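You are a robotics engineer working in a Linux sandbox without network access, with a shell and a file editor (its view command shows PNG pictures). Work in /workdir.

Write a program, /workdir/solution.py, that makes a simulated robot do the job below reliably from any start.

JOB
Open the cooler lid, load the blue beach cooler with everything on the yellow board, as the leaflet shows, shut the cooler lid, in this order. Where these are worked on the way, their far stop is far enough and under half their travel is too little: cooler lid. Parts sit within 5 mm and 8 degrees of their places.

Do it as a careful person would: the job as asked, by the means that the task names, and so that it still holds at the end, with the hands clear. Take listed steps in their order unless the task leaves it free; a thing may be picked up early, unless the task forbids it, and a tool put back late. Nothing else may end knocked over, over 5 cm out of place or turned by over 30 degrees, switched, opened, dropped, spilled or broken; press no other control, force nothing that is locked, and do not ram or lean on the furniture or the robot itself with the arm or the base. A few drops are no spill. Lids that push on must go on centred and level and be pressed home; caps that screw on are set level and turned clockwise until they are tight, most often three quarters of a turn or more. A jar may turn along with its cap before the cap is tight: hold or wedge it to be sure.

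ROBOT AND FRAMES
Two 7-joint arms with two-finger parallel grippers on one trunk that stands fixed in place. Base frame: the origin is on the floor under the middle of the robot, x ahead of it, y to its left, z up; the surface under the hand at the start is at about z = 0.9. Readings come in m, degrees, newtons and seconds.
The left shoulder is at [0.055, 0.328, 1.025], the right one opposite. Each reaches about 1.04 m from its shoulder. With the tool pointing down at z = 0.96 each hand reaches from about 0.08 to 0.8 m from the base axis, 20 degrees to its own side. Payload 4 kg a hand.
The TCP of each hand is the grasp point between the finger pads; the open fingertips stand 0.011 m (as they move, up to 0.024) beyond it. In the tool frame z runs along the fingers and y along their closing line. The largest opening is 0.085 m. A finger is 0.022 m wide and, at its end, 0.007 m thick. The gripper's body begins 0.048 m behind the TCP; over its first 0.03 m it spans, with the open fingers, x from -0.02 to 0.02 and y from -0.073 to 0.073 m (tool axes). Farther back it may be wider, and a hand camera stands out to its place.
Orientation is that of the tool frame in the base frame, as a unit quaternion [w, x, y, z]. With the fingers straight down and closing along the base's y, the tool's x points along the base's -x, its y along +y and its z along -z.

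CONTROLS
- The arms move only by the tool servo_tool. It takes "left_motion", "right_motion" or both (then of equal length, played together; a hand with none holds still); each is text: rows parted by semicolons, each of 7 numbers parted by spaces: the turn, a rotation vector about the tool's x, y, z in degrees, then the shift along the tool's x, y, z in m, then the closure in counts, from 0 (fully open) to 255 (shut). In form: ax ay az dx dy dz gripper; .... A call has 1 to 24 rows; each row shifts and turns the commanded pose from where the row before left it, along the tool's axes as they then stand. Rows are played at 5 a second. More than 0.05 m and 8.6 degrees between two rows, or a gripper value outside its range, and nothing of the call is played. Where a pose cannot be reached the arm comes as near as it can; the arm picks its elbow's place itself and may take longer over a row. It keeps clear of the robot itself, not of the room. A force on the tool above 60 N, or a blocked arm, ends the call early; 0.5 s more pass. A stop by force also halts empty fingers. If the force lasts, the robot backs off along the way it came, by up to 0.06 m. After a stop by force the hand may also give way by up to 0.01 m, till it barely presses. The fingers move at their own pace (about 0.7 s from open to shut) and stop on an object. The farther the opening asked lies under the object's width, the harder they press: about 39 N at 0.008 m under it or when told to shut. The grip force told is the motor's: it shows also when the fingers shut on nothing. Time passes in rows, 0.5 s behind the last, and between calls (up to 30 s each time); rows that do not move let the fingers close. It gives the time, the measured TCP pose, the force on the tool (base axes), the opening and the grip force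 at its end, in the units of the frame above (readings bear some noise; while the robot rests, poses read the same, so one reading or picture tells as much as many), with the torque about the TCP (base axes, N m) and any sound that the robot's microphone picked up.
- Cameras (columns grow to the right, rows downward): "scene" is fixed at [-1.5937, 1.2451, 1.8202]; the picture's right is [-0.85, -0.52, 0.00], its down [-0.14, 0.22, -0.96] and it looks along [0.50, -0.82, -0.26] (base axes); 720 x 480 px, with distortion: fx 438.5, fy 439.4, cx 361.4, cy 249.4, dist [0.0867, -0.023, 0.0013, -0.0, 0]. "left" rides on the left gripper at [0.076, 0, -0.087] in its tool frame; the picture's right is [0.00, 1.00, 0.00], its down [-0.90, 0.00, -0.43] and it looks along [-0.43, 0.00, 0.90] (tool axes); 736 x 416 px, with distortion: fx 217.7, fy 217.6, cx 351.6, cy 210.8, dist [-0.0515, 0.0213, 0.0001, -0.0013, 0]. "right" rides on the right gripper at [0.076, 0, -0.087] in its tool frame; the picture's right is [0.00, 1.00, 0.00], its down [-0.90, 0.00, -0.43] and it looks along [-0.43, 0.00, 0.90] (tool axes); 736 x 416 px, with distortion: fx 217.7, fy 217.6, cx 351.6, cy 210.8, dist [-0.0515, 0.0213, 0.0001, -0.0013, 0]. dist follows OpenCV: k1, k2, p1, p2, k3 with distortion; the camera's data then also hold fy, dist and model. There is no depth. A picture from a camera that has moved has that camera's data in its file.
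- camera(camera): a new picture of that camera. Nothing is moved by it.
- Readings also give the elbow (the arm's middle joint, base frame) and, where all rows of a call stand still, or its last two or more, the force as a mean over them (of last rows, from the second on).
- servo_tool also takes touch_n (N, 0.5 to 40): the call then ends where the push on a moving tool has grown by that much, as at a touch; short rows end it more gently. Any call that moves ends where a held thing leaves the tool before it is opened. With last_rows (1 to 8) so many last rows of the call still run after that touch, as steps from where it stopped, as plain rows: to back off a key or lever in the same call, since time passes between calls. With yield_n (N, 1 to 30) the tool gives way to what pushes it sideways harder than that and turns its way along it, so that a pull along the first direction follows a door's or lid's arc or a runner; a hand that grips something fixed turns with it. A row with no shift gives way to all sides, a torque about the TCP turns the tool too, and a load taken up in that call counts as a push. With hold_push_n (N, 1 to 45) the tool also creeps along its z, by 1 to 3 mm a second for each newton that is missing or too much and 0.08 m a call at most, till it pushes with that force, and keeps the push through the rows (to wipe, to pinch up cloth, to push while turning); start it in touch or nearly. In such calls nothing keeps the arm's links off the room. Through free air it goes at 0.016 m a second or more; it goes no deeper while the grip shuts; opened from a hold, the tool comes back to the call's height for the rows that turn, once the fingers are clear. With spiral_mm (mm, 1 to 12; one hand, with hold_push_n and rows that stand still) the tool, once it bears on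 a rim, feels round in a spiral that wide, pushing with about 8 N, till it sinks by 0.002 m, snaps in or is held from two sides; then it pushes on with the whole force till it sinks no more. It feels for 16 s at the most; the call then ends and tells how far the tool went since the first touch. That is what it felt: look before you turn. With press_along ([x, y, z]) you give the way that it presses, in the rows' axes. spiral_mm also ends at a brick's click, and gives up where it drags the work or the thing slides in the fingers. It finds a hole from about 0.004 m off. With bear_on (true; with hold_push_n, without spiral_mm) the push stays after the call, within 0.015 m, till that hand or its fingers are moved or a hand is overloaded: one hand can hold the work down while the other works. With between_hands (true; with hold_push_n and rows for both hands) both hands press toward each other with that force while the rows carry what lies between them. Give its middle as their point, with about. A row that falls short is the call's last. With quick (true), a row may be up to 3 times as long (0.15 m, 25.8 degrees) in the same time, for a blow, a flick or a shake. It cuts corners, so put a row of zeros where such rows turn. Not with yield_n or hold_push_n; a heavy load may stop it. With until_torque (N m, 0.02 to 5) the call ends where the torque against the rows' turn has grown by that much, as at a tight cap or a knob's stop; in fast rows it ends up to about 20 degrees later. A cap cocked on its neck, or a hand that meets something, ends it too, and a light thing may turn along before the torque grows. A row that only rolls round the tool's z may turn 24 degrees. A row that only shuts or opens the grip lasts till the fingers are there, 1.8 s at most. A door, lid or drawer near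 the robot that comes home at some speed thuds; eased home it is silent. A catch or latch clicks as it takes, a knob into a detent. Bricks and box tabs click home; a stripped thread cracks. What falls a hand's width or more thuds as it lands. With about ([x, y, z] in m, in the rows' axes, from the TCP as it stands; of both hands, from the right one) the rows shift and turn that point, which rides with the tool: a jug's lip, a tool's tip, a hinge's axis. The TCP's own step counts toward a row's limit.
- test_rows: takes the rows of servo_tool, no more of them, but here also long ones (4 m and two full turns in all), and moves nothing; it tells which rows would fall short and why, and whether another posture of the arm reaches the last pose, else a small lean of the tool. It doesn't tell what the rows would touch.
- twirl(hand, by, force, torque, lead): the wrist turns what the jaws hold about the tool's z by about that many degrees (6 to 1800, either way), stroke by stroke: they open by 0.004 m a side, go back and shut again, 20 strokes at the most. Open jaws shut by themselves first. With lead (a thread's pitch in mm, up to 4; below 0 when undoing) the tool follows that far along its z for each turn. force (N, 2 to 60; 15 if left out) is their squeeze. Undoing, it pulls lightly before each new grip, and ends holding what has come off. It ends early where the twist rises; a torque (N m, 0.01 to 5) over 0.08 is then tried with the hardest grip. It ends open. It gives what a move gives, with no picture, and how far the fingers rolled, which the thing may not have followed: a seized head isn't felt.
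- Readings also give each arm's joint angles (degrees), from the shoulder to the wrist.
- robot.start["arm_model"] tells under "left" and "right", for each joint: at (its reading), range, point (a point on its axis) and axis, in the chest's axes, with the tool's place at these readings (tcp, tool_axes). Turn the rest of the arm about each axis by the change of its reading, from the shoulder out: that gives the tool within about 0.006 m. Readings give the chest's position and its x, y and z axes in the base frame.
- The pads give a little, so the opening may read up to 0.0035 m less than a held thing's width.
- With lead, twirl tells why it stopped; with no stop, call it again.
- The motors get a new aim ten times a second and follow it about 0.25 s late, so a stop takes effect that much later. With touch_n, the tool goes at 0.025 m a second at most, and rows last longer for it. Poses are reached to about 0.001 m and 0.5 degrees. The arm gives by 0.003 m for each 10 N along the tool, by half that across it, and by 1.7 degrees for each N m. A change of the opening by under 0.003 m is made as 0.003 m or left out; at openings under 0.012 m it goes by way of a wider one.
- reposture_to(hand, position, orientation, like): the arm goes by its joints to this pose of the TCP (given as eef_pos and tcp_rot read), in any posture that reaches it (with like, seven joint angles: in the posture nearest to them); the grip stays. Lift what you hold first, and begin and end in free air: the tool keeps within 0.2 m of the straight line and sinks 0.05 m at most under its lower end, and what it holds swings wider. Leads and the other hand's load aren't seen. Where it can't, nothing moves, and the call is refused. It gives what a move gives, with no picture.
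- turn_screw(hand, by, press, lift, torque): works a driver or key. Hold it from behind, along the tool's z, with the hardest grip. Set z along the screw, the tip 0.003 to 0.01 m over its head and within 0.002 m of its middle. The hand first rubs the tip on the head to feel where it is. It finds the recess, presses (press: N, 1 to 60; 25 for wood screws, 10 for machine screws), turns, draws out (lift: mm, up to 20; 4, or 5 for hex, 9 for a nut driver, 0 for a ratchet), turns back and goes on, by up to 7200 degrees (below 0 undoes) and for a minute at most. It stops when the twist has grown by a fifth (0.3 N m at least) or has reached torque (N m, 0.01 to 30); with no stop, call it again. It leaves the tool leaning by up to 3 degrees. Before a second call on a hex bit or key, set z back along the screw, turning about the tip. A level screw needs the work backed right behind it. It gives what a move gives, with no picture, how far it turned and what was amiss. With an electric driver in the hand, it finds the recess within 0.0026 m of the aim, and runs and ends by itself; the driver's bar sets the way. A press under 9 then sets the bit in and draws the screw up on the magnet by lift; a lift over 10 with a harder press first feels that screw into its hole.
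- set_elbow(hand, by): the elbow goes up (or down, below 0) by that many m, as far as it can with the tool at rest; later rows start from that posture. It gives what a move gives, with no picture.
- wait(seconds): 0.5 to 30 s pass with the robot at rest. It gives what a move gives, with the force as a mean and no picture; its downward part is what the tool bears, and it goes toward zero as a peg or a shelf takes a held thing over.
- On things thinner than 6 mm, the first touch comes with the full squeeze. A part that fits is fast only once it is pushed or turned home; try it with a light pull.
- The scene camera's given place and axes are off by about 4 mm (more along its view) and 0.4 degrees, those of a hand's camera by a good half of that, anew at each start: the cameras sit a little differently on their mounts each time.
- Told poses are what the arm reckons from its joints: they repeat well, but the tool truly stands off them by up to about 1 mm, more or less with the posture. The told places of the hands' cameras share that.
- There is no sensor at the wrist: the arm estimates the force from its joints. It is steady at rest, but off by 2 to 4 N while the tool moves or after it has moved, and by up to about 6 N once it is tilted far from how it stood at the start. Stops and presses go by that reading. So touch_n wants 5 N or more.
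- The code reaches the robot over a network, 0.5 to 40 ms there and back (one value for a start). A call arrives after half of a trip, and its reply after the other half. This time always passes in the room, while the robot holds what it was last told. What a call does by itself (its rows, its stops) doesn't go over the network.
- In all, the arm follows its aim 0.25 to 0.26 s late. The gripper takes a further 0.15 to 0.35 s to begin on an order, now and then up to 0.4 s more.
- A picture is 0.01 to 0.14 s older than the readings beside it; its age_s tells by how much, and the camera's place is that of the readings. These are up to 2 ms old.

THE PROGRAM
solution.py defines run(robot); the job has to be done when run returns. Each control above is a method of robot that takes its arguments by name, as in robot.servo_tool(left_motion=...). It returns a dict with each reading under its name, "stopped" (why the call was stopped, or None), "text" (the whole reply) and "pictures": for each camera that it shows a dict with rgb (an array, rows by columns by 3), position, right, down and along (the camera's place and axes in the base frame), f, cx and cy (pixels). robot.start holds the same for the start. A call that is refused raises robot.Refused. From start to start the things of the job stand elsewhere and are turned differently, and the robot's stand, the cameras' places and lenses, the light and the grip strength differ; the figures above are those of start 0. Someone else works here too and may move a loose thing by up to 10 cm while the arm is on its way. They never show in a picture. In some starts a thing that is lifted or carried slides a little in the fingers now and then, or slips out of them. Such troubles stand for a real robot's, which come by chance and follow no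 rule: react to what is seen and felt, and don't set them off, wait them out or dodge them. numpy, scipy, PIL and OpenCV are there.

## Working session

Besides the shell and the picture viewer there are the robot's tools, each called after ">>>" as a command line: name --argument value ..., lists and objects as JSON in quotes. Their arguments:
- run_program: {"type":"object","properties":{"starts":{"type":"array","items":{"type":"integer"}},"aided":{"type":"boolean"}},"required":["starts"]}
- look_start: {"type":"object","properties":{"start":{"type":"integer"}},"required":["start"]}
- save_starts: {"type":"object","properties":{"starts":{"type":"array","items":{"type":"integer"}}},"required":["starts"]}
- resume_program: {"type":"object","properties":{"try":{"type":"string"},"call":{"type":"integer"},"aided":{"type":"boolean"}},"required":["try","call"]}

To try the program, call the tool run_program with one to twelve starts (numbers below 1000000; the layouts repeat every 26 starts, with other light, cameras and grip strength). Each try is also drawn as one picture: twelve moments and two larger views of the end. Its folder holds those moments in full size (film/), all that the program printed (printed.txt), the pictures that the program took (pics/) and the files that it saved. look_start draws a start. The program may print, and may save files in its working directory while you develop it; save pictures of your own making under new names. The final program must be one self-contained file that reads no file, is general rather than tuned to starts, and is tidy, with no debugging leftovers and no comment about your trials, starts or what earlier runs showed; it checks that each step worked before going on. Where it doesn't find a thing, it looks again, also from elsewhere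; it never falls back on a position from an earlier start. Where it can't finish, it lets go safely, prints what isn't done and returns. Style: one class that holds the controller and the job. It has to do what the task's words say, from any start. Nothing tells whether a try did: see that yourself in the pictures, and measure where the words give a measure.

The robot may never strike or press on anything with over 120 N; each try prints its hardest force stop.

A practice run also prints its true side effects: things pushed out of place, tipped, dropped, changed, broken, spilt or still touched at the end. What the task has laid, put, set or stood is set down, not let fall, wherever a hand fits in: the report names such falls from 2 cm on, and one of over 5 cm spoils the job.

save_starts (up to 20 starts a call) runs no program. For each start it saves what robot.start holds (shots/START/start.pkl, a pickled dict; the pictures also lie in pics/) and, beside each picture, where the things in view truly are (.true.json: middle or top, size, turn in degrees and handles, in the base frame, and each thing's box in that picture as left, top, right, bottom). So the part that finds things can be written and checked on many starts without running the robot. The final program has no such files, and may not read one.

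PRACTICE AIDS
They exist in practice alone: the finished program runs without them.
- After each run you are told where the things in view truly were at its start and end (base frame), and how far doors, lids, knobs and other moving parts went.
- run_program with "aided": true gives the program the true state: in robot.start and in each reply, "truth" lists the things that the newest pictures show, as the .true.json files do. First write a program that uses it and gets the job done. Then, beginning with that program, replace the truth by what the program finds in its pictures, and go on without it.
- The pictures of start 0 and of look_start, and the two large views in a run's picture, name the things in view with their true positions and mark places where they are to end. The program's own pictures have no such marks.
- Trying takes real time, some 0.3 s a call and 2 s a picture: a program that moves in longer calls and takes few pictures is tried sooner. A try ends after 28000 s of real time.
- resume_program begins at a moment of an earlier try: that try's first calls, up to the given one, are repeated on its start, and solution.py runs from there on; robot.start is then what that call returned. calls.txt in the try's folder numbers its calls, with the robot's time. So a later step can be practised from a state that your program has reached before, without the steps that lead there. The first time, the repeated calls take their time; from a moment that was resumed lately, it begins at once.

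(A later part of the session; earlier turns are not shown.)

```bash
cd /workdir && cat src/geo.py src/eye.py src/shapes.py src/find.py; cat dev3/spy.py; cat build.py
```

```text
from contextlib import suppress
from dataclasses import dataclass
from itertools import product

import cv2
import numpy as np
from scipy.spatial.transform import Rotation

COUNTER = 0.900
BOARD = COUNTER + 0.012
RIM = COUNTER + 0.165
FLOOR = COUNTER + 0.018
OPENING = 0.0852


def shift(x=0.0, y=0.0, z=0.0):
    pose = np.eye(4)
    pose[:3, 3] = x, y, z
    return pose


def turn(axis, degrees):
    pose = np.eye(4)
    pose[:3, :3] = Rotation.from_euler(axis, degrees, degrees=True).as_matrix()
    return pose


def nudge(change):
    """The pose of a shift (m) and a rotation vector (radians), given as six numbers."""
    pose = shift(*change[:3])
    pose[:3, :3] = Rotation.from_rotvec(change[3:]).as_matrix()
    return pose


def offset(pose):
    return np.r_[pose[:3, 3], Rotation.from_matrix(pose[:3, :3]).as_rotvec()]


def tool(yaw=0.0, pitch=0.0, spin=0.0):
    """Fingers down with the camera ahead, then pitched up, turned to a heading and spun about the fingers."""
    return turn("z", yaw) @ turn("y", -pitch) @ turn("x", 180) @ turn("z", spin)


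def place(pose, points):
    return np.asarray(points) @ pose[:3, :3].T + pose[:3, 3]


def inv(pose):
    return np.linalg.inv(pose)


def heading(pose):
    return np.degrees(np.arctan2(pose[1, 0], pose[0, 0]))


def wrap(angle, period=360.0):
    return (angle + period / 2) % period - period / 2


def gap(a, b):
    change = offset(inv(a) @ b)
    return np.linalg.norm(change[:3]), np.degrees(np.linalg.norm(change[3:]))


def blend(a, b, share):
    return a @ nudge(share * offset(inv(a) @ b))


def at_height(pose, z):
    return shift(z=z - pose[2, 3]) @ pose


def unit(vectors):
    return vectors / (np.linalg.norm(vectors, axis=-1, keepdims=True) + 1e-12)


def fingertip(width):
    """How far the fingertips stand beyond the grasp point at this opening."""
    return 0.011 + 0.93 * (np.sqrt(0.05715 ** 2 - (0.0376 - (OPENING - width) / 2) ** 2) - 0.043)


CAMERA = shift(0.0757, 0, -0.0875) @ turn("y", -25.5) @ turn("z", 90)
# Ranges of hue and of saturation.
TINTS = {"red": (-25, 18, 0.45, 1), "orange": (0, 33, 0.55, 1), "yellow": (33, 62, 0.5, 1), "green": (66, 160, 0.35, 1),
         "blue": (195, 260, 0.3, 1), "grey": (0, 360, 0, 0.42)}


class Shape:
    """A rigid thing made of convex prisms: their edges are looked for, their faces hide what lies behind."""

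    def __init__(self):
        self.ends, self.sides = np.zeros((0, 2, 3)), np.zeros((0, 2, 3))
        self.sharp, self.owner, self.solids = np.zeros(0, bool), np.zeros(0, int), []

    def edges(self, a, b, one, other, sharp, owner=-1):
        a, b, one, other = np.broadcast_arrays(a, b, one, other)
        self.ends = np.concatenate([self.ends, np.stack([a, b], 1)])
        self.sides = np.concatenate([self.sides, np.stack([one, other], 1)])
        self.sharp = np.r_[self.sharp, np.broadcast_to(sharp, len(a))]
        self.owner = np.r_[self.owner, np.full(len(a), owner)]
        return self

    def drawn(self, outline, z, frame=np.eye(4)):
        ring = place(frame, np.c_[outline, np.full(len(outline), z)])
        return self.edges(ring, np.roll(ring, -1, 0), frame[:3, 2], frame[:3, 2], True)

    def prism(self, outline, low, high, frame=np.eye(4), seen=True, hides=True):
        bottom, top = (place(frame, np.c_[outline, np.full(len(outline), z)]) for z in (low, high))
        up = frame[:3, 2]
        walls = unit(np.cross(np.roll(top, -1, 0) - top, up))
        owner = len(self.solids) if hides else -1
        if seen:
            self.edges(top, np.roll(top, -1, 0), walls, up, True, owner)
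            self.edges(bottom, np.roll(bottom, -1, 0), walls, -up, True, owner)
            before = np.roll(walls, 1, 0)
            self.edges(bottom, top, walls, before, (walls * before).sum(1) < 0.5, owner)
        if hides:
            normals = np.r_[walls, [up, -up]]
            self.solids.append((normals, (normals * np.r_[top, top[:1], bottom[:1]]).sum(1) + 0.0002))
        return self

    def box(self, x, y, z, **options):
        return self.prism([(x[0], y[0]), (x[1], y[0]), (x[1], y[1]), (x[0], y[1])], *z, **options)

    def covers(self, eye, points, owners=None):
        """Which points lie behind or inside a solid, seen from the eye (all in the shape's frame)."""
        hidden = np.zeros(len(points), bool)
        for index, (normals, levels) in enumerate(self.solids):
            height = points @ normals.T - levels
            climb = normals @ eye - levels - height
            with np.errstate(divide="ignore", invalid="ignore"):
                cut = -height / climb
            enter = np.where(climb < 0, cut, 0).max(1, initial=0)
            leave = np.where(climb >= 0, cut, 1).min(1, initial=1)
            hidden |= (enter < leave) & (owners != index)
        return hidden

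    def outline(self, eye, pitch):
        """Points along the edges that show from the eye, their directions, and the outward side of silhouettes."""
        facing = (self.sides * (eye - self.ends[:, :1])).sum(2) > 0
        rim = facing[:, 0] != facing[:, 1]
        chosen = np.flatnonzero(rim | (self.sharp & facing[:, 0]))
        a, b = self.ends[chosen, 0], self.ends[chosen, 1]
        rays = a - eye
        extent = np.cumsum(np.linalg.norm(np.cross(b - a, unit(rays)), axis=1) / np.linalg.norm((a + b) / 2 - eye, axis=1))
        marks = np.arange(pitch / 2, extent[-1], pitch) if len(extent) else np.zeros(0)
        edge = np.searchsorted(extent, marks)
        start = np.r_[0, extent][edge]
        points = a[edge] + (b - a)[edge] * ((marks - start) / (extent[edge] - start))[:, None]
        keep = ~self.covers(eye, points, self.owner[chosen][edge])
        outward = self.sides[chosen].sum(1) * rim[chosen, None]
        return points[keep], unit(b - a)[edge[keep]], outward[edge[keep]]


def circle(radius, x=0.0, y=0.0, count=24):
    angles = np.arange(count) * 2 * np.pi / count
    return np.c_[x + radius * np.cos(angles), y + radius * np.sin(angles)]


def rounded(x, y, radius):
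    quarter = circle(radius, x - radius, y - radius, 16)[:5]
    return np.concatenate([quarter, quarter[::-1] * [-1, 1], -quarter, quarter[::-1] * [1, -1]])


class View:
    """A picture of a hand's camera, with the means to compare shapes with it."""

    def __init__(self, picture, mount, opening):
        self.pose = shift(*picture["position"])
        axes = np.array([picture["right"], picture["down"], picture["along"]]).T
        self.pose[:3, :3] = Rotation.from_matrix(axes).as_matrix()
        self.tool = self.pose @ inv(CAMERA)
        self.pose = self.pose @ mount
        self.focal = np.array([picture["f"], picture.get("fy", picture["f"])])
        self.centre = np.array([picture["cx"], picture["cy"]])
        self.lens = np.array(picture.get("dist", np.zeros(5)), float)
        self.rgb = cv2.GaussianBlur(picture["rgb"].astype(np.float32), (0, 0), 0.6)
        self.hsv = cv2.cvtColor(self.rgb, cv2.COLOR_RGB2HSV)
        dx, dy = (cv2.Sobel(self.rgb, cv2.CV_32F, *order, scale=1 / 8) for order in ((1, 0), (0, 1)))
        xx, yy, xy = (dx * dx).mean(2), (dy * dy).mean(2), (dx * dy).mean(2)
        energy = xx + yy
        self.grain = np.dstack([xx - yy, 2 * xy]) / (0.5 * (energy + cv2.dilate(energy, np.ones((3, 3)))) + 6)[..., None]
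        self.free = np.ones(energy.shape, np.float32)
        self.free[[0, 1, -2, -1]] = self.free[:, [0, 1, -2, -1]] = 0
        if opening is not None:
            share = np.clip(opening / OPENING, 0, 1)
            half = share * FINGERS[0] + (1 - share) * FINGERS[1]
            outline = self.project(place(self.tool, np.r_[half, half[::-1] * [1, -1, 1]]))
            cv2.fillPoly(self.free, [outline.round().astype(np.int32)], 0)
            self.free = cv2.erode(self.free, np.ones((7, 7)))

    def project(self, points):
        local = (points - self.pose[:3, 3]) @ self.pose[:3, :3]
        depth = np.maximum(local[..., 2], 1e-3)
        x, y = np.clip(local[..., 0] / depth, -3, 3), np.clip(local[..., 1] / depth, -3, 3)
        k1, k2, p1, p2, k3 = self.lens
        r = x * x + y * y
        gain = 1 + r * (k1 + r * (k2 + r * k3))
        bent = x * gain + 2 * p1 * x * y + p2 * (r + 2 * x * x), y * gain + p1 * (r + 2 * y * y) + 2 * p2 * x * y
        return np.stack(bent, -1) * self.focal + self.centre

    def read(self, image, pixels):
        grid = pixels.astype(np.float32).reshape(-1, pixels.shape[-2], 2)
        values = cv2.remap(image, grid, None, cv2.INTER_LINEAR)
        return values.reshape(pixels.shape[:-1] + image.shape[2:])

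    def tint(self, colour):
        """Where the picture has this colour."""
        first, last, least, most = TINTS[colour]
        hue, saturation, value = cv2.split(self.hsv)
        return ((hue - first) % 360 < last - first) * (least <= saturation) * (saturation <= most) * (value > 12) * self.free

    def normals(self, points, along):
        ahead = unit(self.project(points + 0.0005 * along) - self.project(points))
        return ahead[:, ::-1] * [1, -1]

    def outline(self, shape, pose, pitch, others=()):
        """The shape's edge points that this picture can show, in the base frame, and their normals in the picture."""
        eye = self.pose[:3, 3]
        points, along, outward = shape.outline(place(inv(pose), eye), pitch / self.focal[0])
        points, along, outward = place(pose, points), along @ pose[:3, :3].T, outward @ pose[:3, :3].T
        keep = self.read(self.free, self.project(points)) > 0.9 if len(points) else np.zeros(0, bool)
        for other, where in others:
            keep &= ~other.covers(place(inv(where), eye), place(inv(where), points))
        return points[keep], self.normals(points[keep], along[keep])

    def nearest_edges(self, pixels, normals, reach):
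        """How far along each normal the nearest good edge of that direction lies, and how good it is."""
        steps = np.arange(-reach - 1, reach + 1.01, 0.5)
        lines = pixels[:, None] + steps[:, None] * normals[:, None]
        aside = normals[:, None, ::-1] * [1, -1]
        profile = sum(self.read(self.rgb, lines + k * aside) for k in (-1, 0, 1)) / 3
        slope = np.linalg.norm(profile[:, 2:] - profile[:, :-2], axis=2)
        before, here, after = slope[:, :-2], slope[:, 1:-1], slope[:, 2:]
        doubled = np.c_[normals[:, 0] ** 2 - normals[:, 1] ** 2, 2 * normals[:, 0] * normals[:, 1]]
        agreement = (self.read(self.grain, lines[:, 2:-2]) * doubled[:, None]).sum(2)
        quality = np.where((here >= before) & (here > after), np.clip(agreement, 0, 1), 0)
        merit = quality * here ** 0.3 * np.exp(-(steps[2:-2] / reach) ** 2)
        rows, best = np.arange(len(pixels)), merit.argmax(1)
        a, b, c = before[rows, best], here[rows, best], after[rows, best]
        fraction = np.clip(0.25 * (a - c) / np.minimum(a - 2 * b + c, -1e-6), -0.25, 0.25)
        return steps[2:-2][best] + fraction, quality[rows, best]


def lattice(x=0.0, y=0.0, z=0.0, step=0.002):
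    axes = [np.arange(-int(half / step), int(half / step) + 1) * step for half in (x, y, z)]
    return np.stack(np.meshgrid(*axes), -1).reshape(-1, 3)


def search(views, shape, poses, shifts, others=(), pitch=5, blur=1.0, toll=0.0):
    """For each pose, the shift (base axes) at which the pictures' edges run most like the shape's; best first.

    The toll is what each metre of shift takes off the score."""
    fields = [cv2.GaussianBlur(view.grain * view.free[..., None], (0, 0), blur) for view in views]
    found = []
    for pose in poses:
        total, count = np.zeros(len(shifts)), 12
        for view, field in zip(views, fields):
            points, normals = view.outline(shape, pose, pitch, others)
            if len(points):
                doubled = np.c_[normals[:, 0] ** 2 - normals[:, 1] ** 2, 2 * normals[:, 0] * normals[:, 1]]
                pixels = view.project((points + shifts[:, None]).astype(np.float32))
                total += (view.read(field, pixels) * doubled).sum((1, 2))
                count += len(points)
        scores = total / count - toll * np.linalg.norm(shifts, axis=1)
        found.append((scores.max(), shift(*shifts[scores.argmax()]) @ pose))
    return sorted(found, key=lambda item: -item[0])


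def fit(views, shape, guess, spread, others=(), reaches=(3, 2, 1.5, 1.5), about=(0, 0, 0)):
    """Draws a shape onto the pictures' edges. The spread (mm and degrees, own axes) says how far it may go.

    Gives the pose and the share of the shape's visible edges that the pictures bear out."""
    scale, pivot = np.asarray(spread) * np.repeat([0.001, np.pi / 180], 3), shift(*about)
    change, support = np.zeros(6), 0.0

    def posed(amounts):
        return guess @ pivot @ nudge(amounts * scale) @ inv(pivot)

    for reach in reaches:
        pose = posed(change)
        slopes, misses, qualities = [], [], []
        for view in views:
            points, normals = view.outline(shape, pose, 2.5, others)
            if len(points):
                pixels, local = view.project(points), place(inv(pose), points)
                moved = [view.project(place(posed(change + 1e-3 * axis), local)) for axis in np.eye(6)]
                slopes.append(((np.array(moved) - pixels) * normals).sum(2).T / 1e-3)
                miss, quality = view.nearest_edges(pixels, normals, reach)
                misses.append(miss)
                qualities.append(quality)
        if sum(map(len, misses)) < 12:
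            return guess, 0.0
        slopes, misses, qualities = map(np.concatenate, (slopes, misses, qualities))
        step = np.zeros(6)
        for width in (reach, reach / 2, reach / 3, reach / 3):
            weights = qualities / (1 + ((misses - slopes @ step) / width) ** 2) ** 2
            step = np.linalg.solve(slopes.T * weights @ slopes + np.eye(6), slopes.T @ (weights * misses) - change)
        change += step
        support = np.mean(np.minimum(qualities / 0.5, 1) / (1 + (misses - slopes @ step) ** 4))
    return posed(change), support


# Straight outlines of one open finger and of the palm, in the tool frame (two ends each).
FINGER_EDGES = np.array([
    (11.0, 49.4, 7.2, 11.0, 44.0, 7.1), (8.0, 42.1, 8.8, -8.0, 43.7, 12.5), (-11.0, 43.1, 5.4, -11.0, 43.0, -25.5),
    (11.0, 44.5, 2.9, 11.0, 44.5, -25.1), (11.0, 49.8, -5.4, 11.0, 49.7, -25.5), (11.0, 49.3, -26.9, 11.0, 45.7, -26.8),
    (16.0, 31.4, -47.6, 16.0, 21.8, -58.9), (12.8, 70.9, -63.2, 12.8, 73.6, -42.4), (9.5, 15.8, -48.7, 9.5, 9.1, -48.7),
    (9.1, 7.2, -48.7, 9.1, 1.5, -50.3), (6.6, 68.8, -33.6, 6.6, 63.4, -31.7),
]) / 1000
# What one half of the gripper covers in the picture, open and shut.
FINGERS = np.array([
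    [(11, 0, -48), (11, 26, -48), (-11, 43, -27), (-11, 43, 12), (11, 42, 10), (11, 56, 8), (13, 76, -34), (13, 76, -75)],
    [(11, 0, -48), (11, 0, -30), (-11, 0, -14), (-11, 0, 23), (11, 0, 21), (11, 14, 20), (13, 35, -21), (13, 68, -75)],
]) / 1000
ON_EDGE = turn("x", 90)


def finger_shape():
    ends = np.r_[FINGER_EDGES, FINGER_EDGES * [1, -1, 1, 1, -1, 1]]
    return Shape().edges(ends[:, :3], ends[:, 3:], [1, 0, 0], [1, 0, 0], True)
< truncated lines 322-352 >
...5), (0.1207, 0.0014)):
            shape.box((-0.0593, 0.0593), (y * side - half, y * side + half), (0.016, 0.055))
        shape.prism(circle(0.0089, 0.048 * side, 0, 12), 0.02, 0.096).drawn(circle(0.004, 0.048 * side, 0, 12), 0.096)
    return shape


def stone_shape():
    shape = Shape().box((-0.0553, 0.0553), (-0.0067, 0.0067), (0, 0.0773))
    return shape.box((-0.0148, 0.0148), (-0.0065, 0.0065), (0.0773, 0.105))


def pack_shape():
    angles = np.linspace(-1.0, np.pi + 1.0, 28)
    return Shape().prism(np.c_[0.0574 * np.cos(angles), 0.0487 + 0.0574 * np.sin(angles)], -0.0126, 0.0126, ON_EDGE)


def thermometer_shape():
    return Shape().prism(circle(0.0156), 0, 0.014).prism(circle(0.0028, count=12), -0.0432, 0)


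def marker_shape():
    return Shape().box((-0.0055, 0.0055), (-0.0147, 0.0147), (0.0004, 0.0275)).prism(circle(0.0028, count=12), -0.0432, 0)


@dataclass
class Part:
    shape: Shape
    colour: str
    spots: np.ndarray  # points of its top that show that colour
    seat: np.ndarray  # its place in the insert
    hold: np.ndarray  # the tool's pose in its frame as it is loaded
    width: float  # between the fingers
    holders: tuple = ()  # where along the board it may stand
    head: float = 0.0  # a pin's length above its stem


def stone(side):
    spots = [(x, 0, 0.105 if abs(x) < 0.015 else 0.078) for x in (-0.045, -0.03, -0.008, 0.008, 0.03, 0.045)]
    hold = shift(z=0.089) @ tool(90 * side, 28) @ shift(z=-fingertip(0.03))
    return Part(stone_shape(), "grey", spots, shift(0, 0.1095 * side, 0.02), hold, 0.031, (0.18 * side, -0.18 * side))


def pack(colour, y):
    spots = place(ON_EDGE, np.c_[circle(0.057, 0, 0.0487, 36)[5:14], np.zeros(9)])
    hold = shift(z=0.0485) @ tool(0, 24) @ shift(z=-0.036 - fingertip(0.026))
    return Part(pack_shape(), colour, spots, shift(0, y, 0.02), hold, 0.026, (-0.335, -0.255, 0.255, 0.335))


def pin(shape, colour, tube, head, width, grasp):
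    spots = [(0, y, head) for y in (-0.01, -0.005, 0, 0.005, 0.01)]
    hold = shift(*grasp) @ tool(0, 24, 180) @ shift(z=-fingertip(width))
    return Part(shape, colour, spots, shift(tube, 0, 0.099), hold, width, head=head)


# The leaflet's parts in the order of loading. A part's frame is under its foot, a pin's under its head.
PARTS = {
    "insert": Part(insert_shape(), "grey", [(x, 0, 0.122) for x in (-0.01, 0, 0.01)], np.eye(4),
                   shift(z=0.1) @ tool(0, 22) @ shift(z=0.004 - fingertip(0.01)), 0.01),
    "left stone": stone(1),
    "right stone": stone(-1),
    "yellow pack": pack("yellow", 0.0785),
    "blue pack": pack("blue", 0.0355),
    "green pack": pack("green", -0.0785),
    "red pack": pack("red", -0.0355),
    "thermometer": pin(thermometer_shape(), "grey", 0.048, 0.014, 0.032, (0.002, 0, 0.004)),
    "marker": pin(marker_shape(), "orange", -0.048, 0.028, 0.030, (-0.0057, 0, 0.008)),
}
OPEN_COOLER, SHUT_COOLER, LID, TRAY = cooler_shape(False), cooler_shape(True), lid_shape(), board_shape()
HINGE = shift(0.107, 0, RIM + 0.001)


def camera_mount(picture):
    """How the camera really sits on its hand, from where the open fingers show in the picture."""
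    view, fingers = View(picture, np.eye(4), None), finger_shape()
    guess = search([view], fingers, [view.tool], lattice(0.006, 0.006, 0.011, 0.001), blur=1.5)[0][1]
    pose, support = fit([view], fingers, guess, (4, 4, 6, 0.4, 0.4, 0.4), reaches=(4, 3, 2, 1.5, 1.5))
    return inv(CAMERA) @ inv(pose) @ view.tool @ CAMERA, support


def seek(view, shape, frame, x, y, yaws, step, spread, others=(), about=(0, 0, 0), count=2):
    """The best matches of a standing shape within x and y of the frame, as poses with their support."""
    xs, ys = (np.linspace(-half, half, 2 * int(np.ceil(half / 12 / step)) + 1)[1::2] for half in (x, y))
    poses = [frame @ shift(a, b) @ turn("z", yaw) for a in xs for b in ys for yaw in yaws]
    shifts = lattice(x / len(xs) + step / 2, y / len(ys) + step / 2, 0, step) @ frame[:3, :3].T
    found = search([view], shape, poses, shifts, others, pitch=4 if step < 0.003 else 8, blur=max(1.0, step / 0.0025))
    fits = [fit([view], shape, pose, spread, others, about=about) for _, pose in found[:count]]
    return sorted(fits, key=lambda item: -item[1])


def shade(view, part, pose):
    """How much of the part's top has its colour."""
    return view.read(view.tint(part.colour), view.project(place(pose, part.spots))).mean()


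def find_cooler(view, near, shut, x=0.012, y=0.012, others=()):
    shape = SHUT_COOLER if shut else OPEN_COOLER
    yaws, step = ((-3, 0, 3), 0.002) if x < 0.05 else (range(-24, 25, 6), 0.005)
    return seek(view, shape, at_height(near, 0), x, y, yaws, step, (4, 4, 1.5, 0, 0, 2), others, count=3)[0]


def find_lid(view, cooler):
    """How many degrees the lid stands open."""
    poses = [cooler @ HINGE @ turn("y", angle) @ inv(HINGE) for angle in range(0, 114, 2)]
    return gap(cooler, search([view], LID, poses, lattice(0.002, 0.002, 0.002), blur=1.5)[0][1])[1]


def find_standing(view, part, board, frame, x, y, yaws, step, count=2):
    """A part that stands on the board near the frame, or None."""
    spread = (3, 3, 2, 2, 2, 2) if not part.holders else (3, 2, 0.7, 1, 0.3, 1)
    fits = seek(view, part.shape, frame, x, y, yaws, step, spread, [(TRAY, board)], (0, 0, 0.05), count)
    return next((pose for pose, support in fits if support > 0.57 and shade(view, part, pose) > 0.65), None)


def find_held(view, part, guess):
    """The pose of a part that may have slid or swivelled between the pads, and its support."""
    grasp = place(inv(guess), view.tool[:3, 3])
    swivels = range(-12, 13, 3) if part.head else (0,)
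    poses = [view.tool @ turn("y", angle) @ inv(view.tool) @ guess for angle in swivels]
    found = search([view], part.shape, poses, lattice(0.009, 0, 0.012, 0.001) @ view.tool[:3, :3].T, pitch=3, blur=0.8, toll=10)
    closing = np.abs(guess[:3, :3].T @ view.tool[:3, 1])
    spread = np.r_[1.5 - 1.1 * closing, 0.4 + 2 * closing]
    return max((fit([view], part.shape, pose, spread, about=grasp) for _, pose in found[:3]), key=lambda item: item[1])


def find_board(view, near):
    """The board, as the rectangle of its size that holds the most yellow."""
    yellow, step, found = view.tint("yellow"), 0.004, []
    grid = np.stack(np.meshgrid(np.arange(-0.26, 0.26, step), np.arange(-0.7, 0.7, step), BOARD), -1)[:, :, 0]
    for yaw in range(-20, 21):
        frame = near @ turn("z", yaw)
        share = cv2.blur(view.read(yellow, view.project(place(frame, grid))), (53, 231), borderType=cv2.BORDER_CONSTANT)
        x, y, _ = grid[share > share.max() - 0.002].mean(0)
        found.append((share.max(), frame @ shift(x, y)))
    share, guess = max(found, key=lambda item: item[0])
    pose, support = fit([view], TRAY, guess, (5, 5, 0, 0, 0, 1), reaches=(4, 3, 2, 1.5, 1.5))
    return pose, min(support, 2 * share)


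def ground(board, points):
    x, y, _ = place(inv(board), points).T
    return np.where((abs(x) < 0.105) & (abs(y) < 0.46), BOARD, COUNTER)


def rested(board, shape, pose):
    """The pose lowered or raised until the shape touches the board or the counter."""
    points = place(pose, np.linspace(shape.ends[:, 0], shape.ends[:, 1], 9).reshape(-1, 3))
    return shift(z=(ground(board, points) - points[:, 2]).max()) @ pose


def spot_pins(view, name, frame, x, y):
    """Likely places of a pin in a patch of the frame, best first: a head with a thin grey ridge running from it."""
    step, middle = 0.0015, PARTS[name].head / 2
    grid = np.stack(np.meshgrid(np.arange(*x, step), np.arange(*y, step), BOARD + 0.01), -1)[:, :, 0]
    pixels = view.project(place(frame, grid))
    rgb = view.read(view.rgb, pixels)
    grey = np.clip((0.6 - cv2.cvtColor(rgb, cv2.COLOR_RGB2HSV)[..., 1]) / 0.2, 0, 1) * view.read(view.free, pixels)
    orange = cv2.blur(view.read(view.tint("orange"), pixels), (13, 13))
    sharp = np.log(rgb + 12) @ np.array([[1, 0, 0], [-1, -1, 0.5], [0, 1, 0]], np.float32)
    soft = cv2.GaussianBlur(sharp, (0, 0), 1.5)

    def at(image, away):
        return cv2.warpAffine(image, np.c_[np.eye(2), -away / step], image.shape[1::-1], borderMode=cv2.BORDER_REPLICATE)

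    def ridge(image, away):
        strength = np.maximum(((image - at(image, away)) * (image - at(image, -away))).sum(2), 0)
        return grey * strength / (strength + 0.04)

    scores = []
    for along in circle(1.0, count=48):
        across = along[::-1] * [1, -1]
        line = ridge(sharp, 0.007 * across)
        stem = sum(at(line, (middle + far) * along) for far in (0.009, 0.016, 0.023, 0.03, 0.037)) / 5
        stem = np.maximum(stem - 0.5 * at(line, (middle + 0.057) * along), 0)
        if name == "marker":
            scores.append(orange * (0.4 + 0.6 * stem))
        else:
            slab = ridge(soft, 0.017 * along)
            scores.append(stem * (at(slab, 0.009 * across) + at(slab, -0.009 * across) + ridge(soft, 0.023 * across)) / 3)
    best, way = np.sqrt(np.max(scores, 0)), np.argmax(scores, 0) * 7.5
    peaks = (best == cv2.dilate(best, np.ones((21, 21)))) & (best > 0.35)
    found = [(score, frame @ shift(*point) @ turn("z", yaw + 180) @ turn("y", 90) @ shift(z=-middle))
             for score, point, yaw in zip(best[peaks], grid[peaks], way[peaks])]
    return sorted(found, key=lambda item: -item[0])


def fit_pin(views, name, board, guess, reach=0.012, others=()):
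    """The pose of a pin near the guess, out of the ways in which it can lie or stand."""
    shape, middle = PARTS[name].shape, PARTS[name].head / 2
    head = shift(*place(guess, [0, 0, middle]))
    yaw = np.degrees(np.arctan2(guess[1, 2], guess[0, 2]))
    rolls = (0, 90) if name == "marker" else (0,)
    families = [[turn("z", yaw + aside) @ turn("y", 90 + tilt) @ turn("z", roll) for aside in range(-15, 16, 5)]
                for tilt in (0, -17, 20) for roll in rolls]
    families.append([turn("z", spin) @ turn("y", 180) for spin in range(0, 180, 15 if name == "marker" else 180)])
    fits = []
    for family in families:
        poses = [rested(board, shape, head @ attitude @ shift(z=-middle)) for attitude in family]
        score, pose = search(views, shape, poses, lattice(reach, reach, 0, 0.0015), others, pitch=3, blur=0.7)[0]
        spread = (0.4, 2, 2, 4, 0.7, 0) if family is families[0] else (1, 2, 2, 4, 3, 6 * (name == "marker"))
        pose, support = fit(views, shape, pose, spread, others, about=(0, 0, middle))
        fits.append((support + score - 0.03 * (family is not families[0]), pose, support))
    return max(fits, key=lambda item: item[0])[1:]


import pickle, traceback, sys
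_AID
PINS = {n: dict(stem=0.044) for n in ("thermometer", "marker")}
class Spy(CoolerJob):
    def __init__(s, robot):
        s.log = open("log.txt", "w"); s.shots = []; s.last = things(robot.start); s.step = ""
        super().__init__(robot)
    def say(s, *a): print(f"{s.state['time_s']:6.1f}", *a, file=s.log, flush=True)
    def play(s, poses, step=0.04, **o):
        try: return super().play(poses, step, **o)
        finally:
            r = s.state
            if len(poses):
                extra = [l[:140] for l in r["text"].split("\n") if "heard" in l or "reach" in l]
                s.say(sys._getframe(1).f_code.co_name, sys._getframe(2).f_code.co_name, s.hand[0], poses[-1][:3, 3].round(3), "e", ((s.tcp()[:3, 3] - poses[-1][:3, 3]) * 1000).round(1), "F", s.reading("force"),
                      "w", s.reading("gripper_width"), "J", np.round(s.reading("joint angles")).astype(int), (r["stopped"] or "")[:110], *extra)
    def look(s):
        v = super().look(); r = s.state; s.last = things(r); p = dict(r["pictures"][s.hand]); p["rgb"] = None
        tag = sys._getframe(1).f_code.co_name + "<" + sys._getframe(2).f_code.co_name
        s.shots.append(dict(hand=s.hand, name=s.step, tag=tag, truth=s.last, pic=p, tcp=s.tcp(), width=s.reading("gripper_width"), time=r["time_s"], cooler=s.cooler, board=s.board, nest=s.nest, loaded=list(s.loaded)))
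        s.say("  LOOK", len(s.shots) - 1, s.step, tag); return v
    def judge(s, what, name, pose, limit):
        c = [t for t in s.last if t["name"] == NAMES.get(name, name.replace(" pack", " tortilla pack"))]
        if not c: s.say("    ", what, name, pose[:3, 3].round(3)); return
        t = min(c, key=lambda t: np.linalg.norm(np.array(t["centre"]) - pose[:3, 3]))
        mid = t["size"][2] / 2 - (0.044 if name in PINS else 0)
        e = (place(pose, [0, 0, mid]) - t["centre"]) * 1000
        tilt = np.degrees(np.arccos(np.clip(pose[2, 2], -1, 1))) - t.get("tilt", 0)
        s.say("    ", what, name, t["centre"], t.get("yaw"), t.get("tilt"), "err", e.round(1), round(tilt))
        if np.linalg.norm(e) > limit or abs(tilt) > limit + 2: print(round(s.state["time_s"]), "OFF", what, name, e.round(), round(tilt))
    def see_standing(s, name, near):
        p = super().see_standing(name, near); s.judge("standing", name, p, 4.5); return p
    def see_pin(s, name, near, earlier=None):
        p, v = super().see_pin(name, near, earlier); s.judge("pin", name, p, 5 if earlier else 25); return p, v
    def locate_pin(s, name, near):
        p = super().locate_pin(name, near); s.judge("locate", name, p, 25); return p
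    def aim(s, name, held):
        h = super().aim(name, held); s.judge("held", name, s.tcp() @ h, 3.5); s.say("     slide", (offset(inv(held) @ h) / np.repeat([1e-3, np.pi / 180], 3)).round(1)); return h
    def lid_angle(s):
        a = super().lid_angle(); s.say("     lid", round(a)); return a
    def lower(s, *a):
        t = s.state["time_s"]; left = super().lower(*a); s.say("     lowered", round(left * 1000, 1), "in", round(s.state["time_s"] - t))
        if s.state["time_s"] - t > 12: print(round(t), "SLOW lower", s.step, round(s.state["time_s"] - t))
        return left
    def back_off(s):
        tb = sys.exc_info()[2]
        where = [f.name for f in traceback.extract_tb(tb)][2:] if tb else []
        print("   at", round(s.state["time_s"]), "shot", len(s.shots) - 1, ">".join(where)); s.say("TROUBLE", sys.exc_info()[1], where); super().back_off()
    def insist(s, what, *a):
        s.step = what; s.say("STEP", what); return super().insist(what, *a)
def run(robot):
    j = Spy(robot)
    try: j.run(); print(round(j.state["time_s"]))
    except Exception as e: print("CRASH", j.state["time_s"], repr(e)[:200], [(f.name, f.lineno) for f in traceback.extract_tb(e.__traceback__)])
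    pickle.dump(j.shots, open("shots.pkl", "wb"))
import sys
src=''.join(open(f'/workdir/src/{n}.py').read() for n in ('geo','eye','shapes','find','job'))
if len(sys.argv)>1:
    a=open('/workdir/dev3/aid.py').read(); aid=a[a.index('NAMES ='):a.index('def true_pose')]
    src+=open('/workdir/dev3/spy.py').read().replace('_AID',aid)
    for extra in sys.argv[2:]: src+=open(extra).read()
compile(src,'solution.py','exec')
open('/workdir/solution.py','w').write(src); print(len(src.split('\n')),'lines')
```

>>> run_program --starts '[0,1,2]' --aided true

```text
start 0: the program ran to its end; ended at 23 s after 15 calls; force stops 0; side effects: none; picture: runs/019_start0/film.png
truly, at the start (base frame, m): cooler lid middle [0.603, -0.255, 1.078], turned to -0.0 degrees (shut 0.0, open 108.0); cooler insert middle [0.35, -0.246, 0.973], turned 170.0 degrees; warming stone middle [0.34, -0.01, 0.965], turned -90.0 degrees; warming stone middle [0.34, -0.37, 0.965], turned -90.0 degrees; yellow tortilla pack middle [0.34, -0.445, 0.965], turned -90.0 degrees; blue tortilla pack middle [0.34, 0.145, 0.965], turned -90.0 degrees; red tortilla pack middle [0.34, -0.525, 0.965], turned -90.0 degrees; green tortilla pack middle [0.34, 0.065, 0.965], turned -90.0 degrees; dial thermometer middle [0.258, -0.612, 0.928], turned -63.0 degrees; table marker middle [0.438, 0.163, 0.922], turned 99.0 degrees; cooler handle middle [0.507, -0.255, 1.0], turned to 112.0 degrees (shut 112.0, open 0.0); dial middle [0.54, 0.29, 0.948], turned to 0.0 degrees (shut 0.0, open 355.0); yellow parts board middle [0.34, -0.19, 0.922], turned -90.0 degrees; kitchen timer middle [0.54, 0.29, 0.917], turned -100.0 degrees; beach cooler middle [0.605, -0.255, 0.982], turned -90.0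 degrees; middle drawer middle [0.369, -0.368, 0.754], slid to 0.0 (shut 0.0, open 0.38)
truly, at the end (base frame, m): cooler lid middle [0.603, -0.255, 1.078], turned to -0.0 degrees (shut 0.0, open 108.0); cooler insert middle [0.35, -0.246, 0.973], turned 170.0 degrees; warming stone middle [0.34, -0.01, 0.965], turned -90.0 degrees; warming stone middle [0.34, -0.37, 0.965], turned -90.0 degrees; yellow tortilla pack middle [0.34, -0.445, 0.965], turned -90.0 degrees; blue tortilla pack middle [0.34, 0.145, 0.965], turned -90.0 degrees; red tortilla pack middle [0.34, -0.525, 0.965], turned -90.0 degrees; green tortilla pack middle [0.34, 0.065, 0.965], turned -90.0 degrees; dial thermometer middle [0.258, -0.612, 0.928], turned -63.0 degrees; table marker middle [0.438, 0.163, 0.922], turned 99.0 degrees; cooler handle middle [0.507, -0.255, 1.0], turned to 112.0 degrees (shut 112.0, open 0.0); yellow parts board middle [0.34, -0.19, 0.922], turned -90.0 degrees; beach cooler middle [0.605, -0.255, 0.982], turned -90.0 degrees; press lever middle [0.659, -0.509, 0.939], turned to 183.0 degrees (shut 0.0, open 183.0); middle drawer middle [0.369, -0.368, 0.754], slid to 0.0 (shut 0.0, open 0.38)
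truly, parts that move: cooler lid turns from 0 (shut) to 108 (open) degrees: -0 at the start, -0 to -0 on the way, -0 at the end; cooler handle turns from 112 (shut) to 0 (open) degrees: 112 at the start, 112 to 112 on the way, 112 at the end; dial turns from 0 (shut) to 355 (open) degrees: 0 at the start, 0 to 0 on the way, 0 at the end; middle drawer slides from 0 (shut) to 380 (open) mm: 0 at the start, 0 to 0 on the way, 0 at the end; press lever turns from 0 (shut) to 183 (open) degrees: 183 at the start, 183 to 183 on the way, 183 at the end
open the lid: the right hand did not get where it was sent
   at 13 shot -1 take_lid>lid_angle>lid_angle>search_cooler>approach>unwind>travel>move
open the lid: the right hand did not get where it was sent
   at 16 shot -1 lid_angle>lid_angle>search_cooler>approach>unwind>travel>move
open the lid: the right hand did not get where it was sent
   at 18 shot -1 lid_angle>lid_angle>search_cooler>approach>unwind>travel>move
open the lid: the right hand did not get where it was sent
   at 20 shot -1 lid_angle>lid_angle>search_cooler>approach>unwind>travel>move
Not done: open the lid, insert, left stone, right stone, yellow pack, blue pack, green pack, red pack, thermometer, marker, shut the lid
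23

start 1: the program ran to its end; ended at 22 s after 15 calls; force stops 0; side effects: none; picture: runs/019_start1/film.png
truly, at the start (base frame, m): cooler lid middle [0.603, -0.205, 1.078], turned to -0.0 degrees (shut 0.0, open 108.0); cooler insert middle [0.337, -0.118, 0.973], turned -90.0 degrees; warming stone middle [0.337, 0.062, 0.965], turned -90.0 degrees; warming stone middle [0.336, -0.298, 0.965], turned -90.0 degrees; yellow tortilla pack middle [0.336, -0.373, 0.965], turned -90.0 degrees; blue tortilla pack middle [0.338, 0.217, 0.965], turned -90.0 degrees; red tortilla pack middle [0.336, -0.453, 0.965], turned -90.0 degrees; green tortilla pack middle [0.338, 0.137, 0.965], turned -90.0 degrees; dial thermometer middle [0.426, -0.515, 0.928], turned -116.0 degrees; table marker middle [0.368, 0.264, 0.918], turned 95.0 degrees; cooler handle middle [0.507, -0.205, 1.0], turned to 112.0 degrees (shut 112.0, open 0.0); dial middle [0.54, 0.34, 0.948], turned to 0.0 degrees (shut 0.0, open 355.0); kitchen timer middle [0.54, 0.34, 0.917], turned -100.0 degrees; beach cooler middle [0.605, -0.205, 0.982], turned -90.0 degrees; yellow parts board middle [0.337, -0.118, 0.922], turned -90.0 degrees; press lever middle [0.659, -0.459, 0.939], turned to 183.0 degrees (shut 0.0, open 183.0)
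truly, at the end (base frame, m): cooler lid middle [0.603, -0.205, 1.078], turned to -0.0 degrees (shut 0.0, open 108.0); cooler insert middle [0.337, -0.118, 0.973], turned -90.0 degrees; warming stone middle [0.337, 0.062, 0.965], turned -90.0 degrees; warming stone middle [0.336, -0.298, 0.965], turned -90.0 degrees; yellow tortilla pack middle [0.336, -0.373, 0.965], turned -90.0 degrees; blue tortilla pack middle [0.338, 0.217, 0.965], turned -90.0 degrees; red tortilla pack middle [0.336, -0.453, 0.965], turned -90.0 degrees; green tortilla pack middle [0.338, 0.137, 0.965], turned -90.0 degrees; dial thermometer middle [0.426, -0.515, 0.928], turned -116.0 degrees; table marker middle [0.368, 0.264, 0.918], turned 95.0 degrees; cooler handle middle [0.507, -0.205, 1.0], turned to 112.0 degrees (shut 112.0, open 0.0); yellow parts board middle [0.337, -0.118, 0.922], turned -90.0 degrees; beach cooler middle [0.605, -0.205, 0.982], turned -90.0 degrees; press lever middle [0.659, -0.459, 0.939], turned to 183.0 degrees (shut 0.0, open 183.0); middle drawer middle [0.369, -0.318, 0.754], slid to 0.0 (shut 0.0, open 0.38)
truly, parts that move: cooler lid turns from 0 (shut) to 108 (open) degrees: -0 at the start, -0 to -0 on the way, -0 at the end; cooler handle turns from 112 (shut) to 0 (open) degrees: 112 at the start, 112 to 112 on the way, 112 at the end; dial turns from 0 (shut) to 355 (open) degrees: 0 at the start, 0 to 0 on the way, 0 at the end; press lever turns from 0 (shut) to 183 (open) degrees: 183 at the start, 183 to 183 on the way, 183 at the end; middle drawer slides from 0 (shut) to 380 (open) mm: 0 at the start, 0 to 0 on the way, 0 at the end
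open the lid: the right hand did not get where it was sent
   at 13 shot -1 take_lid>lid_angle>lid_angle>search_cooler>approach>unwind>travel>move
open the lid: the right hand did not get where it was sent
   at 15 shot -1 lid_angle>lid_angle>search_cooler>approach>unwind>travel>move
open the lid: the right hand did not get where it was sent
   at 18 shot -1 lid_angle>lid_angle>search_cooler>approach>unwind>travel>move
open the lid: the right hand did not get where it was sent
   at 20 shot -1 lid_angle>lid_angle>search_cooler>approach>unwind>travel>move
Not done: open the lid, insert, left stone, right stone, yellow pack, blue pack, green pack, red pack, thermometer, marker, shut the lid
22

start 2: the program crashed; ended at 36 s after 8 calls; force stops 0; side effects: none; picture: runs/019_start2/film.png
truly, at the start (base frame, m): cooler lid middle [0.603, -0.105, 1.078], turned to -0.0 degrees (shut 0.0, open 108.0); cooler insert middle [0.333, -0.017, 0.973], turned -91.0 degrees; warming stone middle [0.335, 0.163, 0.965], turned -91.0 degrees; warming stone middle [0.331, -0.197, 0.965], turned -91.0 degrees; yellow tortilla pack middle [0.33, -0.272, 0.965], turned -91.0 degrees; blue tortilla pack middle [0.337, 0.318, 0.965], turned -91.0 degrees; red tortilla pack middle [0.329, -0.352, 0.965], turned -91.0 degrees; green tortilla pack middle [0.336, 0.238, 0.965], turned -91.0 degrees; dial thermometer middle [0.385, -0.404, 0.928], turned 98.0 degrees; table marker middle [0.317, 0.385, 0.918], turned 13.0 degrees; dial middle [0.54, 0.44, 0.948], turned to 0.0 degrees (shut 0.0, open 355.0); kitchen timer middle [0.54, 0.44, 0.917], turned -100.0 degrees; cooler handle middle [0.507, -0.105, 1.0], turned to 112.0 degrees (shut 112.0, open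 0.0); tortilla middle [0.565, 0.2, 0.906], its own corners [[0.618, 0.155, 0.906], [0.61, 0.253, 0.906], [0.511, 0.245, 0.906], [0.52, 0.146, 0.906]], 100% lying open; white plate middle [0.565, 0.2, 0.91], turned -90.0 degrees; press lever middle [0.659, -0.359, 0.939], turned to 183.0 degrees (shut 0.0, open 183.0)
truly, at the end (base frame, m): cooler lid middle [0.603, -0.105, 1.078], turned to -0.0 degrees (shut 0.0, open 108.0); cooler insert middle [0.333, -0.017, 0.973], turned -91.0 degrees; warming stone middle [0.335, 0.163, 0.965], turned -91.0 degrees; warming stone middle [0.331, -0.197, 0.965], turned -91.0 degrees; yellow tortilla pack middle [0.33, -0.272, 0.965], turned -91.0 degrees; blue tortilla pack middle [0.337, 0.318, 0.965], turned -91.0 degrees; red tortilla pack middle [0.329, -0.352, 0.965], turned -91.0 degrees; green tortilla pack middle [0.336, 0.238, 0.965], turned -91.0 degrees; dial thermometer middle [0.385, -0.404, 0.928], turned 98.0 degrees; table marker middle [0.317, 0.385, 0.918], turned 13.0 degrees; cooler handle middle [0.507, -0.105, 1.0], turned to 112.0 degrees (shut 112.0, open 0.0); beach cooler middle [0.605, -0.105, 0.982], turned -90.0 degrees; yellow parts board middle [0.333, -0.017, 0.922], turned -91.0 degrees; dial middle [0.54, 0.44, 0.948], turned to 0.0 degrees (shut 0.0, open 355.0)
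truly, parts that move: cooler lid turns from 0 (shut) to 108 (open) degrees: -0 at the start, -0 to -0 on the way, -0 at the end; dial turns from 0 (shut) to 355 (open) degrees: 0 at the start, 0 to 0 on the way, 0 at the end; cooler handle turns from 112 (shut) to 0 (open) degrees: 112 at the start, 112 to 112 on the way, 112 at the end; press lever turns from 0 (shut) to 183 (open) degrees: 183 at the start, 183 to 183 on the way, 183 at the end; middle drawer slides from 0 (shut) to 380 (open) mm: 0 at the start, 0 to 0 on the way, 0 at the end
Traceback (most recent call last):
  File "solution.py", line 1205, in run
    try: j.run(); print(round(j.state["time_s"]))
         ~~~~~^^
  File "solution.py", line 1138, in run
    undone = self.work()
  File "solution.py", line 1125, in work
    if not self.insist("open the lid", self.open_lid, lambda: self.lid_angle() > 98, 4):
           ~~~~~~~~~~~^^^^^^^^^^^^^^^^^^^^^^^^^^^^^^^^^^^^^^^^^^^^^^^^^^^^^^^^^^^^^^^^^
  File "solution.py", line 1202, in insist
    s.step = what; s.say("STEP", what); return super().insist(what, *a)
                                               ~~~~~~~~~~~~~~^^^^^^^^^^
  File "solution.py", line 1110, in insist
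    action()
    ~~~~~~^^
  File "solution.py", line 777, in open_lid
    angle = self.take_lid()
  File "solution.py", line 759, in take_lid
    angle = self.lid_angle()
  File "solution.py", line 1192, in lid_angle
    a = super().lid_angle(); s.say("     lid", round(a)); return a
  File "solution.py", line 746, in lid_angle
    self.cooler = self.search_cooler()
                  ~~~~~~~~~~~~~~~~~~^^
  File "solution.py", line 739, in search_cooler
    pose, support = find_cooler(self.look(), shift(0.65, y + 0.05), True, 0.2, 0.36)
                                ~~~~~~~~~^^
  File "solution.py", line 1170, in look
    v = super().look(); r = s.state; s.last = things(r); p = dict(r["pictures"][s.hand]); p["rgb"] = None
  File "solution.py", line 625, in look
    picture, opening = self.state["pictures"][self.hand], self.reading("gripper_width")
                                                          ~~~~~~~~~~~~^^^^^^^^^^^^^^^^^
  File "solution.py", line 577, in reading
    return self.state[f"{self.hand}_{name}"]
           ~~~~~~~~~~^^^^^^^^^^^^^^^^^^^^^^^
KeyError: 'right_gripper_width'

During handling of the above exception, another exception occurred:

Traceback (most recent call last):
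  File "solution.py", line 1206, in run
    except Exception as e: print("CRASH", j.state["time_s"], repr(e)[:200], [(f.name, f.lineno) for f in traceback.extract_tb(e.__traceback__)])
                                          ~~~~~~~^^^^^^^^^^
KeyError: 'time_s'
```

```bash
cd /workdir && ls runs/019_start0 && cat runs/019_start0/log.txt | head -20; cat runs/019_start0/calls.txt | cut -c1-250 | head -12; echo; cat runs/019_start2/log.txt; grep -n "camera" dev3/ctl.py; grep -n "def unwind" -A14 dev3/ctl.py; grep -n "def park" -A14 dev3/ctl.py
```

```text
calls.txt
film
film.png
log.txt
pics
printed.txt
shots.pkl
solution.py
   2.1 move travel l [0.35 0.34 1.27] e [0.3 0.1 0.1] F [0.0, -1.3, 1.0] w 0.0852 J [-115  -12  -87   62  -13  117 -158] 
  11.0 STEP open the lid
  13.3 move travel r [ 0.35 -0.28  1.27] e [  20.   -46.5 -110.8] F [-0.4, 0.0, -0.6] w 0.0852 J [125 -46  53  88  41 118 175]  right hand out of reach, approached as far as the arm can: row 9 (row 9: joint 6, 7 at its end (1 is at the shoulder); short by 0.002 m and 
  13.3 TROUBLE the right hand did not get where it was sent ['take_lid', 'lid_angle', 'lid_angle', 'search_cooler', 'approach', 'unwind', 'travel', 'move']
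  14.0 back_off back_off r [ 0.37  -0.326  1.199] e [ -0.5   0.7 -37.5] F [0.3, -0.4, -0.6] w 0.0852 J [125 -46  53  87  40 118 175]  right hand out of reach, approached as far as the arm can: row 1 (row 1: joint 6, 7 at its end (1 is at the shoulder); short by 0.011 m and 
  14.7 grip back_off r [ 0.37  -0.326  1.162] e [ 0.   0.  -0.1] F [0.3, -0.4, -0.7] w 0.0852 J [125 -46  53  87  40 118 175] 
  15.6 move travel r [ 0.35 -0.28  1.27] e [  17.6  -41.3 -100.2] F [-0.4, -0.7, -0.4] w 0.0852 J [125 -45  52  86  40 118 175]  right hand out of reach, approached as far as the arm can: row 2 (row 2: joint 6, 7 at its end (1 is at the shoulder); short by 0.031 m and 
  15.6 TROUBLE the right hand did not get where it was sent ['lid_angle', 'lid_angle', 'search_cooler', 'approach', 'unwind', 'travel', 'move']
  16.3 back_off back_off r [ 0.368 -0.321  1.21 ] e [ -0.8   1.3 -38.6] F [0.3, -0.9, -0.7] w 0.0852 J [125 -45  52  86  40 118 175]  right hand out of reach, approached as far as the arm can: row 1 (row 1: joint 6, 7 at its end (1 is at the shoulder); short by 0.018 m and 
  17.0 grip back_off r [ 0.367 -0.32   1.171] e [0. 0. 0.] F [0.2, -0.9, -0.8] w 0.0852 J [125 -45  52  86  40 118 175] 
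  17.9 move travel r [ 0.35 -0.28  1.27] e [ 15.2 -37.5 -94.6] F [0.2, -1.2, -1.0] w 0.0852 J [125 -44  53  85  39 118 176]  right hand out of reach, approached as far as the arm can: row 2 (row 2: joint 6, 7 at its end (1 is at the shoulder); short by 0.031 m and 
  17.9 TROUBLE the right hand did not get where it was sent ['lid_angle', 'lid_angle', 'search_cooler', 'approach', 'unwind', 'travel', 'move']
  18.6 back_off back_off r [ 0.365 -0.318  1.215] e [ -0.5   1.1 -37.9] F [0.8, -1.5, -0.3] w 0.0852 J [124 -43  52  85  39 117 175]  right hand out of reach, approached as far as the arm can: row 1 (row 1: joint 6, 7 at its end (1 is at the shoulder); short by 0.018 m and 
  19.3 grip back_off r [ 0.365 -0.316  1.178] e [ 0.1 -0.1 -0.2] F [0.9, -1.5, -0.2] w 0.0852 J [124 -43  52  85  39 117 175] 
  20.2 move travel r [ 0.35 -0.28  1.27] e [ 13.3 -34.5 -88.3] F [0.5, -1.7, 0.7] w 0.0852 J [125 -43  52  85  39 118 175]  right hand out of reach, approached as far as the arm can: row 2 (row 2: joint 6, 7 at its end (1 is at the shoulder); short by 0.029 m and 
  20.2 TROUBLE the right hand did not get where it was sent ['lid_angle', 'lid_angle', 'search_cooler', 'approach', 'unwind', 'travel', 'move']
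  21.0 back_off back_off r [ 0.363 -0.314  1.222] e [ -0.6   0.7 -38.1] F [0.6, -1.5, -0.2] w 0.0852 J [125 -43  52  84  38 118 175]  right hand out of reach, approached as far as the arm can: row 1 (row 1: joint 6, 7 at its end (1 is at the shoulder); short by 0.011 m and 
  21.7 grip back_off r [ 0.363 -0.314  1.184] e [ 0.1 -0.1  0. ] F [0.6, -1.5, -0.2] w 0.0852 J [125 -43  52  84  38 118 175] 
  22.6 move travel r [ 0.35 -0.34  1.27] e [ 11.7  26.4 -84.8] F [0.3, -0.8, -0.7] w 0.0852 J [124 -42  52  84  38 118 175]  right hand out of reach, approached as far as the arm can: row 2 (row 2: joint 6, 7 at its end (1 is at the shoulder); short by 0.029 m and 
1 2.1 s servo_tool
2 11.0 s reposture_to
3 13.3 s servo_tool
4 14.0 s servo_tool
5 14.7 s servo_tool
6 15.6 s servo_tool
7 16.3 s servo_tool
8 17.0 s servo_tool
9 17.9 s servo_tool
10 18.6 s servo_tool
11 19.3 s servo_tool
12 20.2 s servo_tool

   2.1 move travel l [0.35 0.34 1.27] e [ 0.   0.3 -0.2] F [-0.9, 0.1, -0.4] w 0.0852 J [-115  -12  -86   63  -13  117 -158] 
  11.0 STEP open the lid
  24.1 move travel r [ 0.35 -0.28  1.27] e [ 0.   0.  -0.2] F [-0.5, -1.1, -1.9] w 0.0852 J [-163   -2 -167   63    0  115  176] 
  35.6 move travel r [ 0.36 -0.2   1.27] e [-0.1  0.4  0.2] F [1.8, -3.6, -0.3] w 0.0852 J [ -8 -28 -27  97   4  66 -22] 
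166:    def park(self, hand):
167-        here = self.tcp(hand)
168-        spot = shift(0.30, 0.52 * SIDE[hand], 1.30) @ tool(30 * SIDE[hand], 20)
169-        if gap(here, spot)[0] < 0.01:
170-            return
171-        self.width[hand] = OPENING
172-        self.move(hand, at_height(here, max(here[2, 3], RIM + 0.075)), shift(0.34 - here[0, 3], 0.36 * SIDE[hand] - here[1, 3], 1.28 - here[2, 3]) @ here)
173-        self.reposture(hand, spot)
174-
175-    def use(self, hand):
176-        self.park("left" if hand == "right" else "right")
177-
178-    def viewpoint(self, target, distance, attitude, up=12):
179-        sight = attitude[:3, :3] @ [-np.sin(np.radians(up)), 0, np.cos(np.radians(up))]
180-        return shift(*(np.asarray(target) - distance * sight - attitude[:3, :3] @ CAMERA)) @ attitude
```

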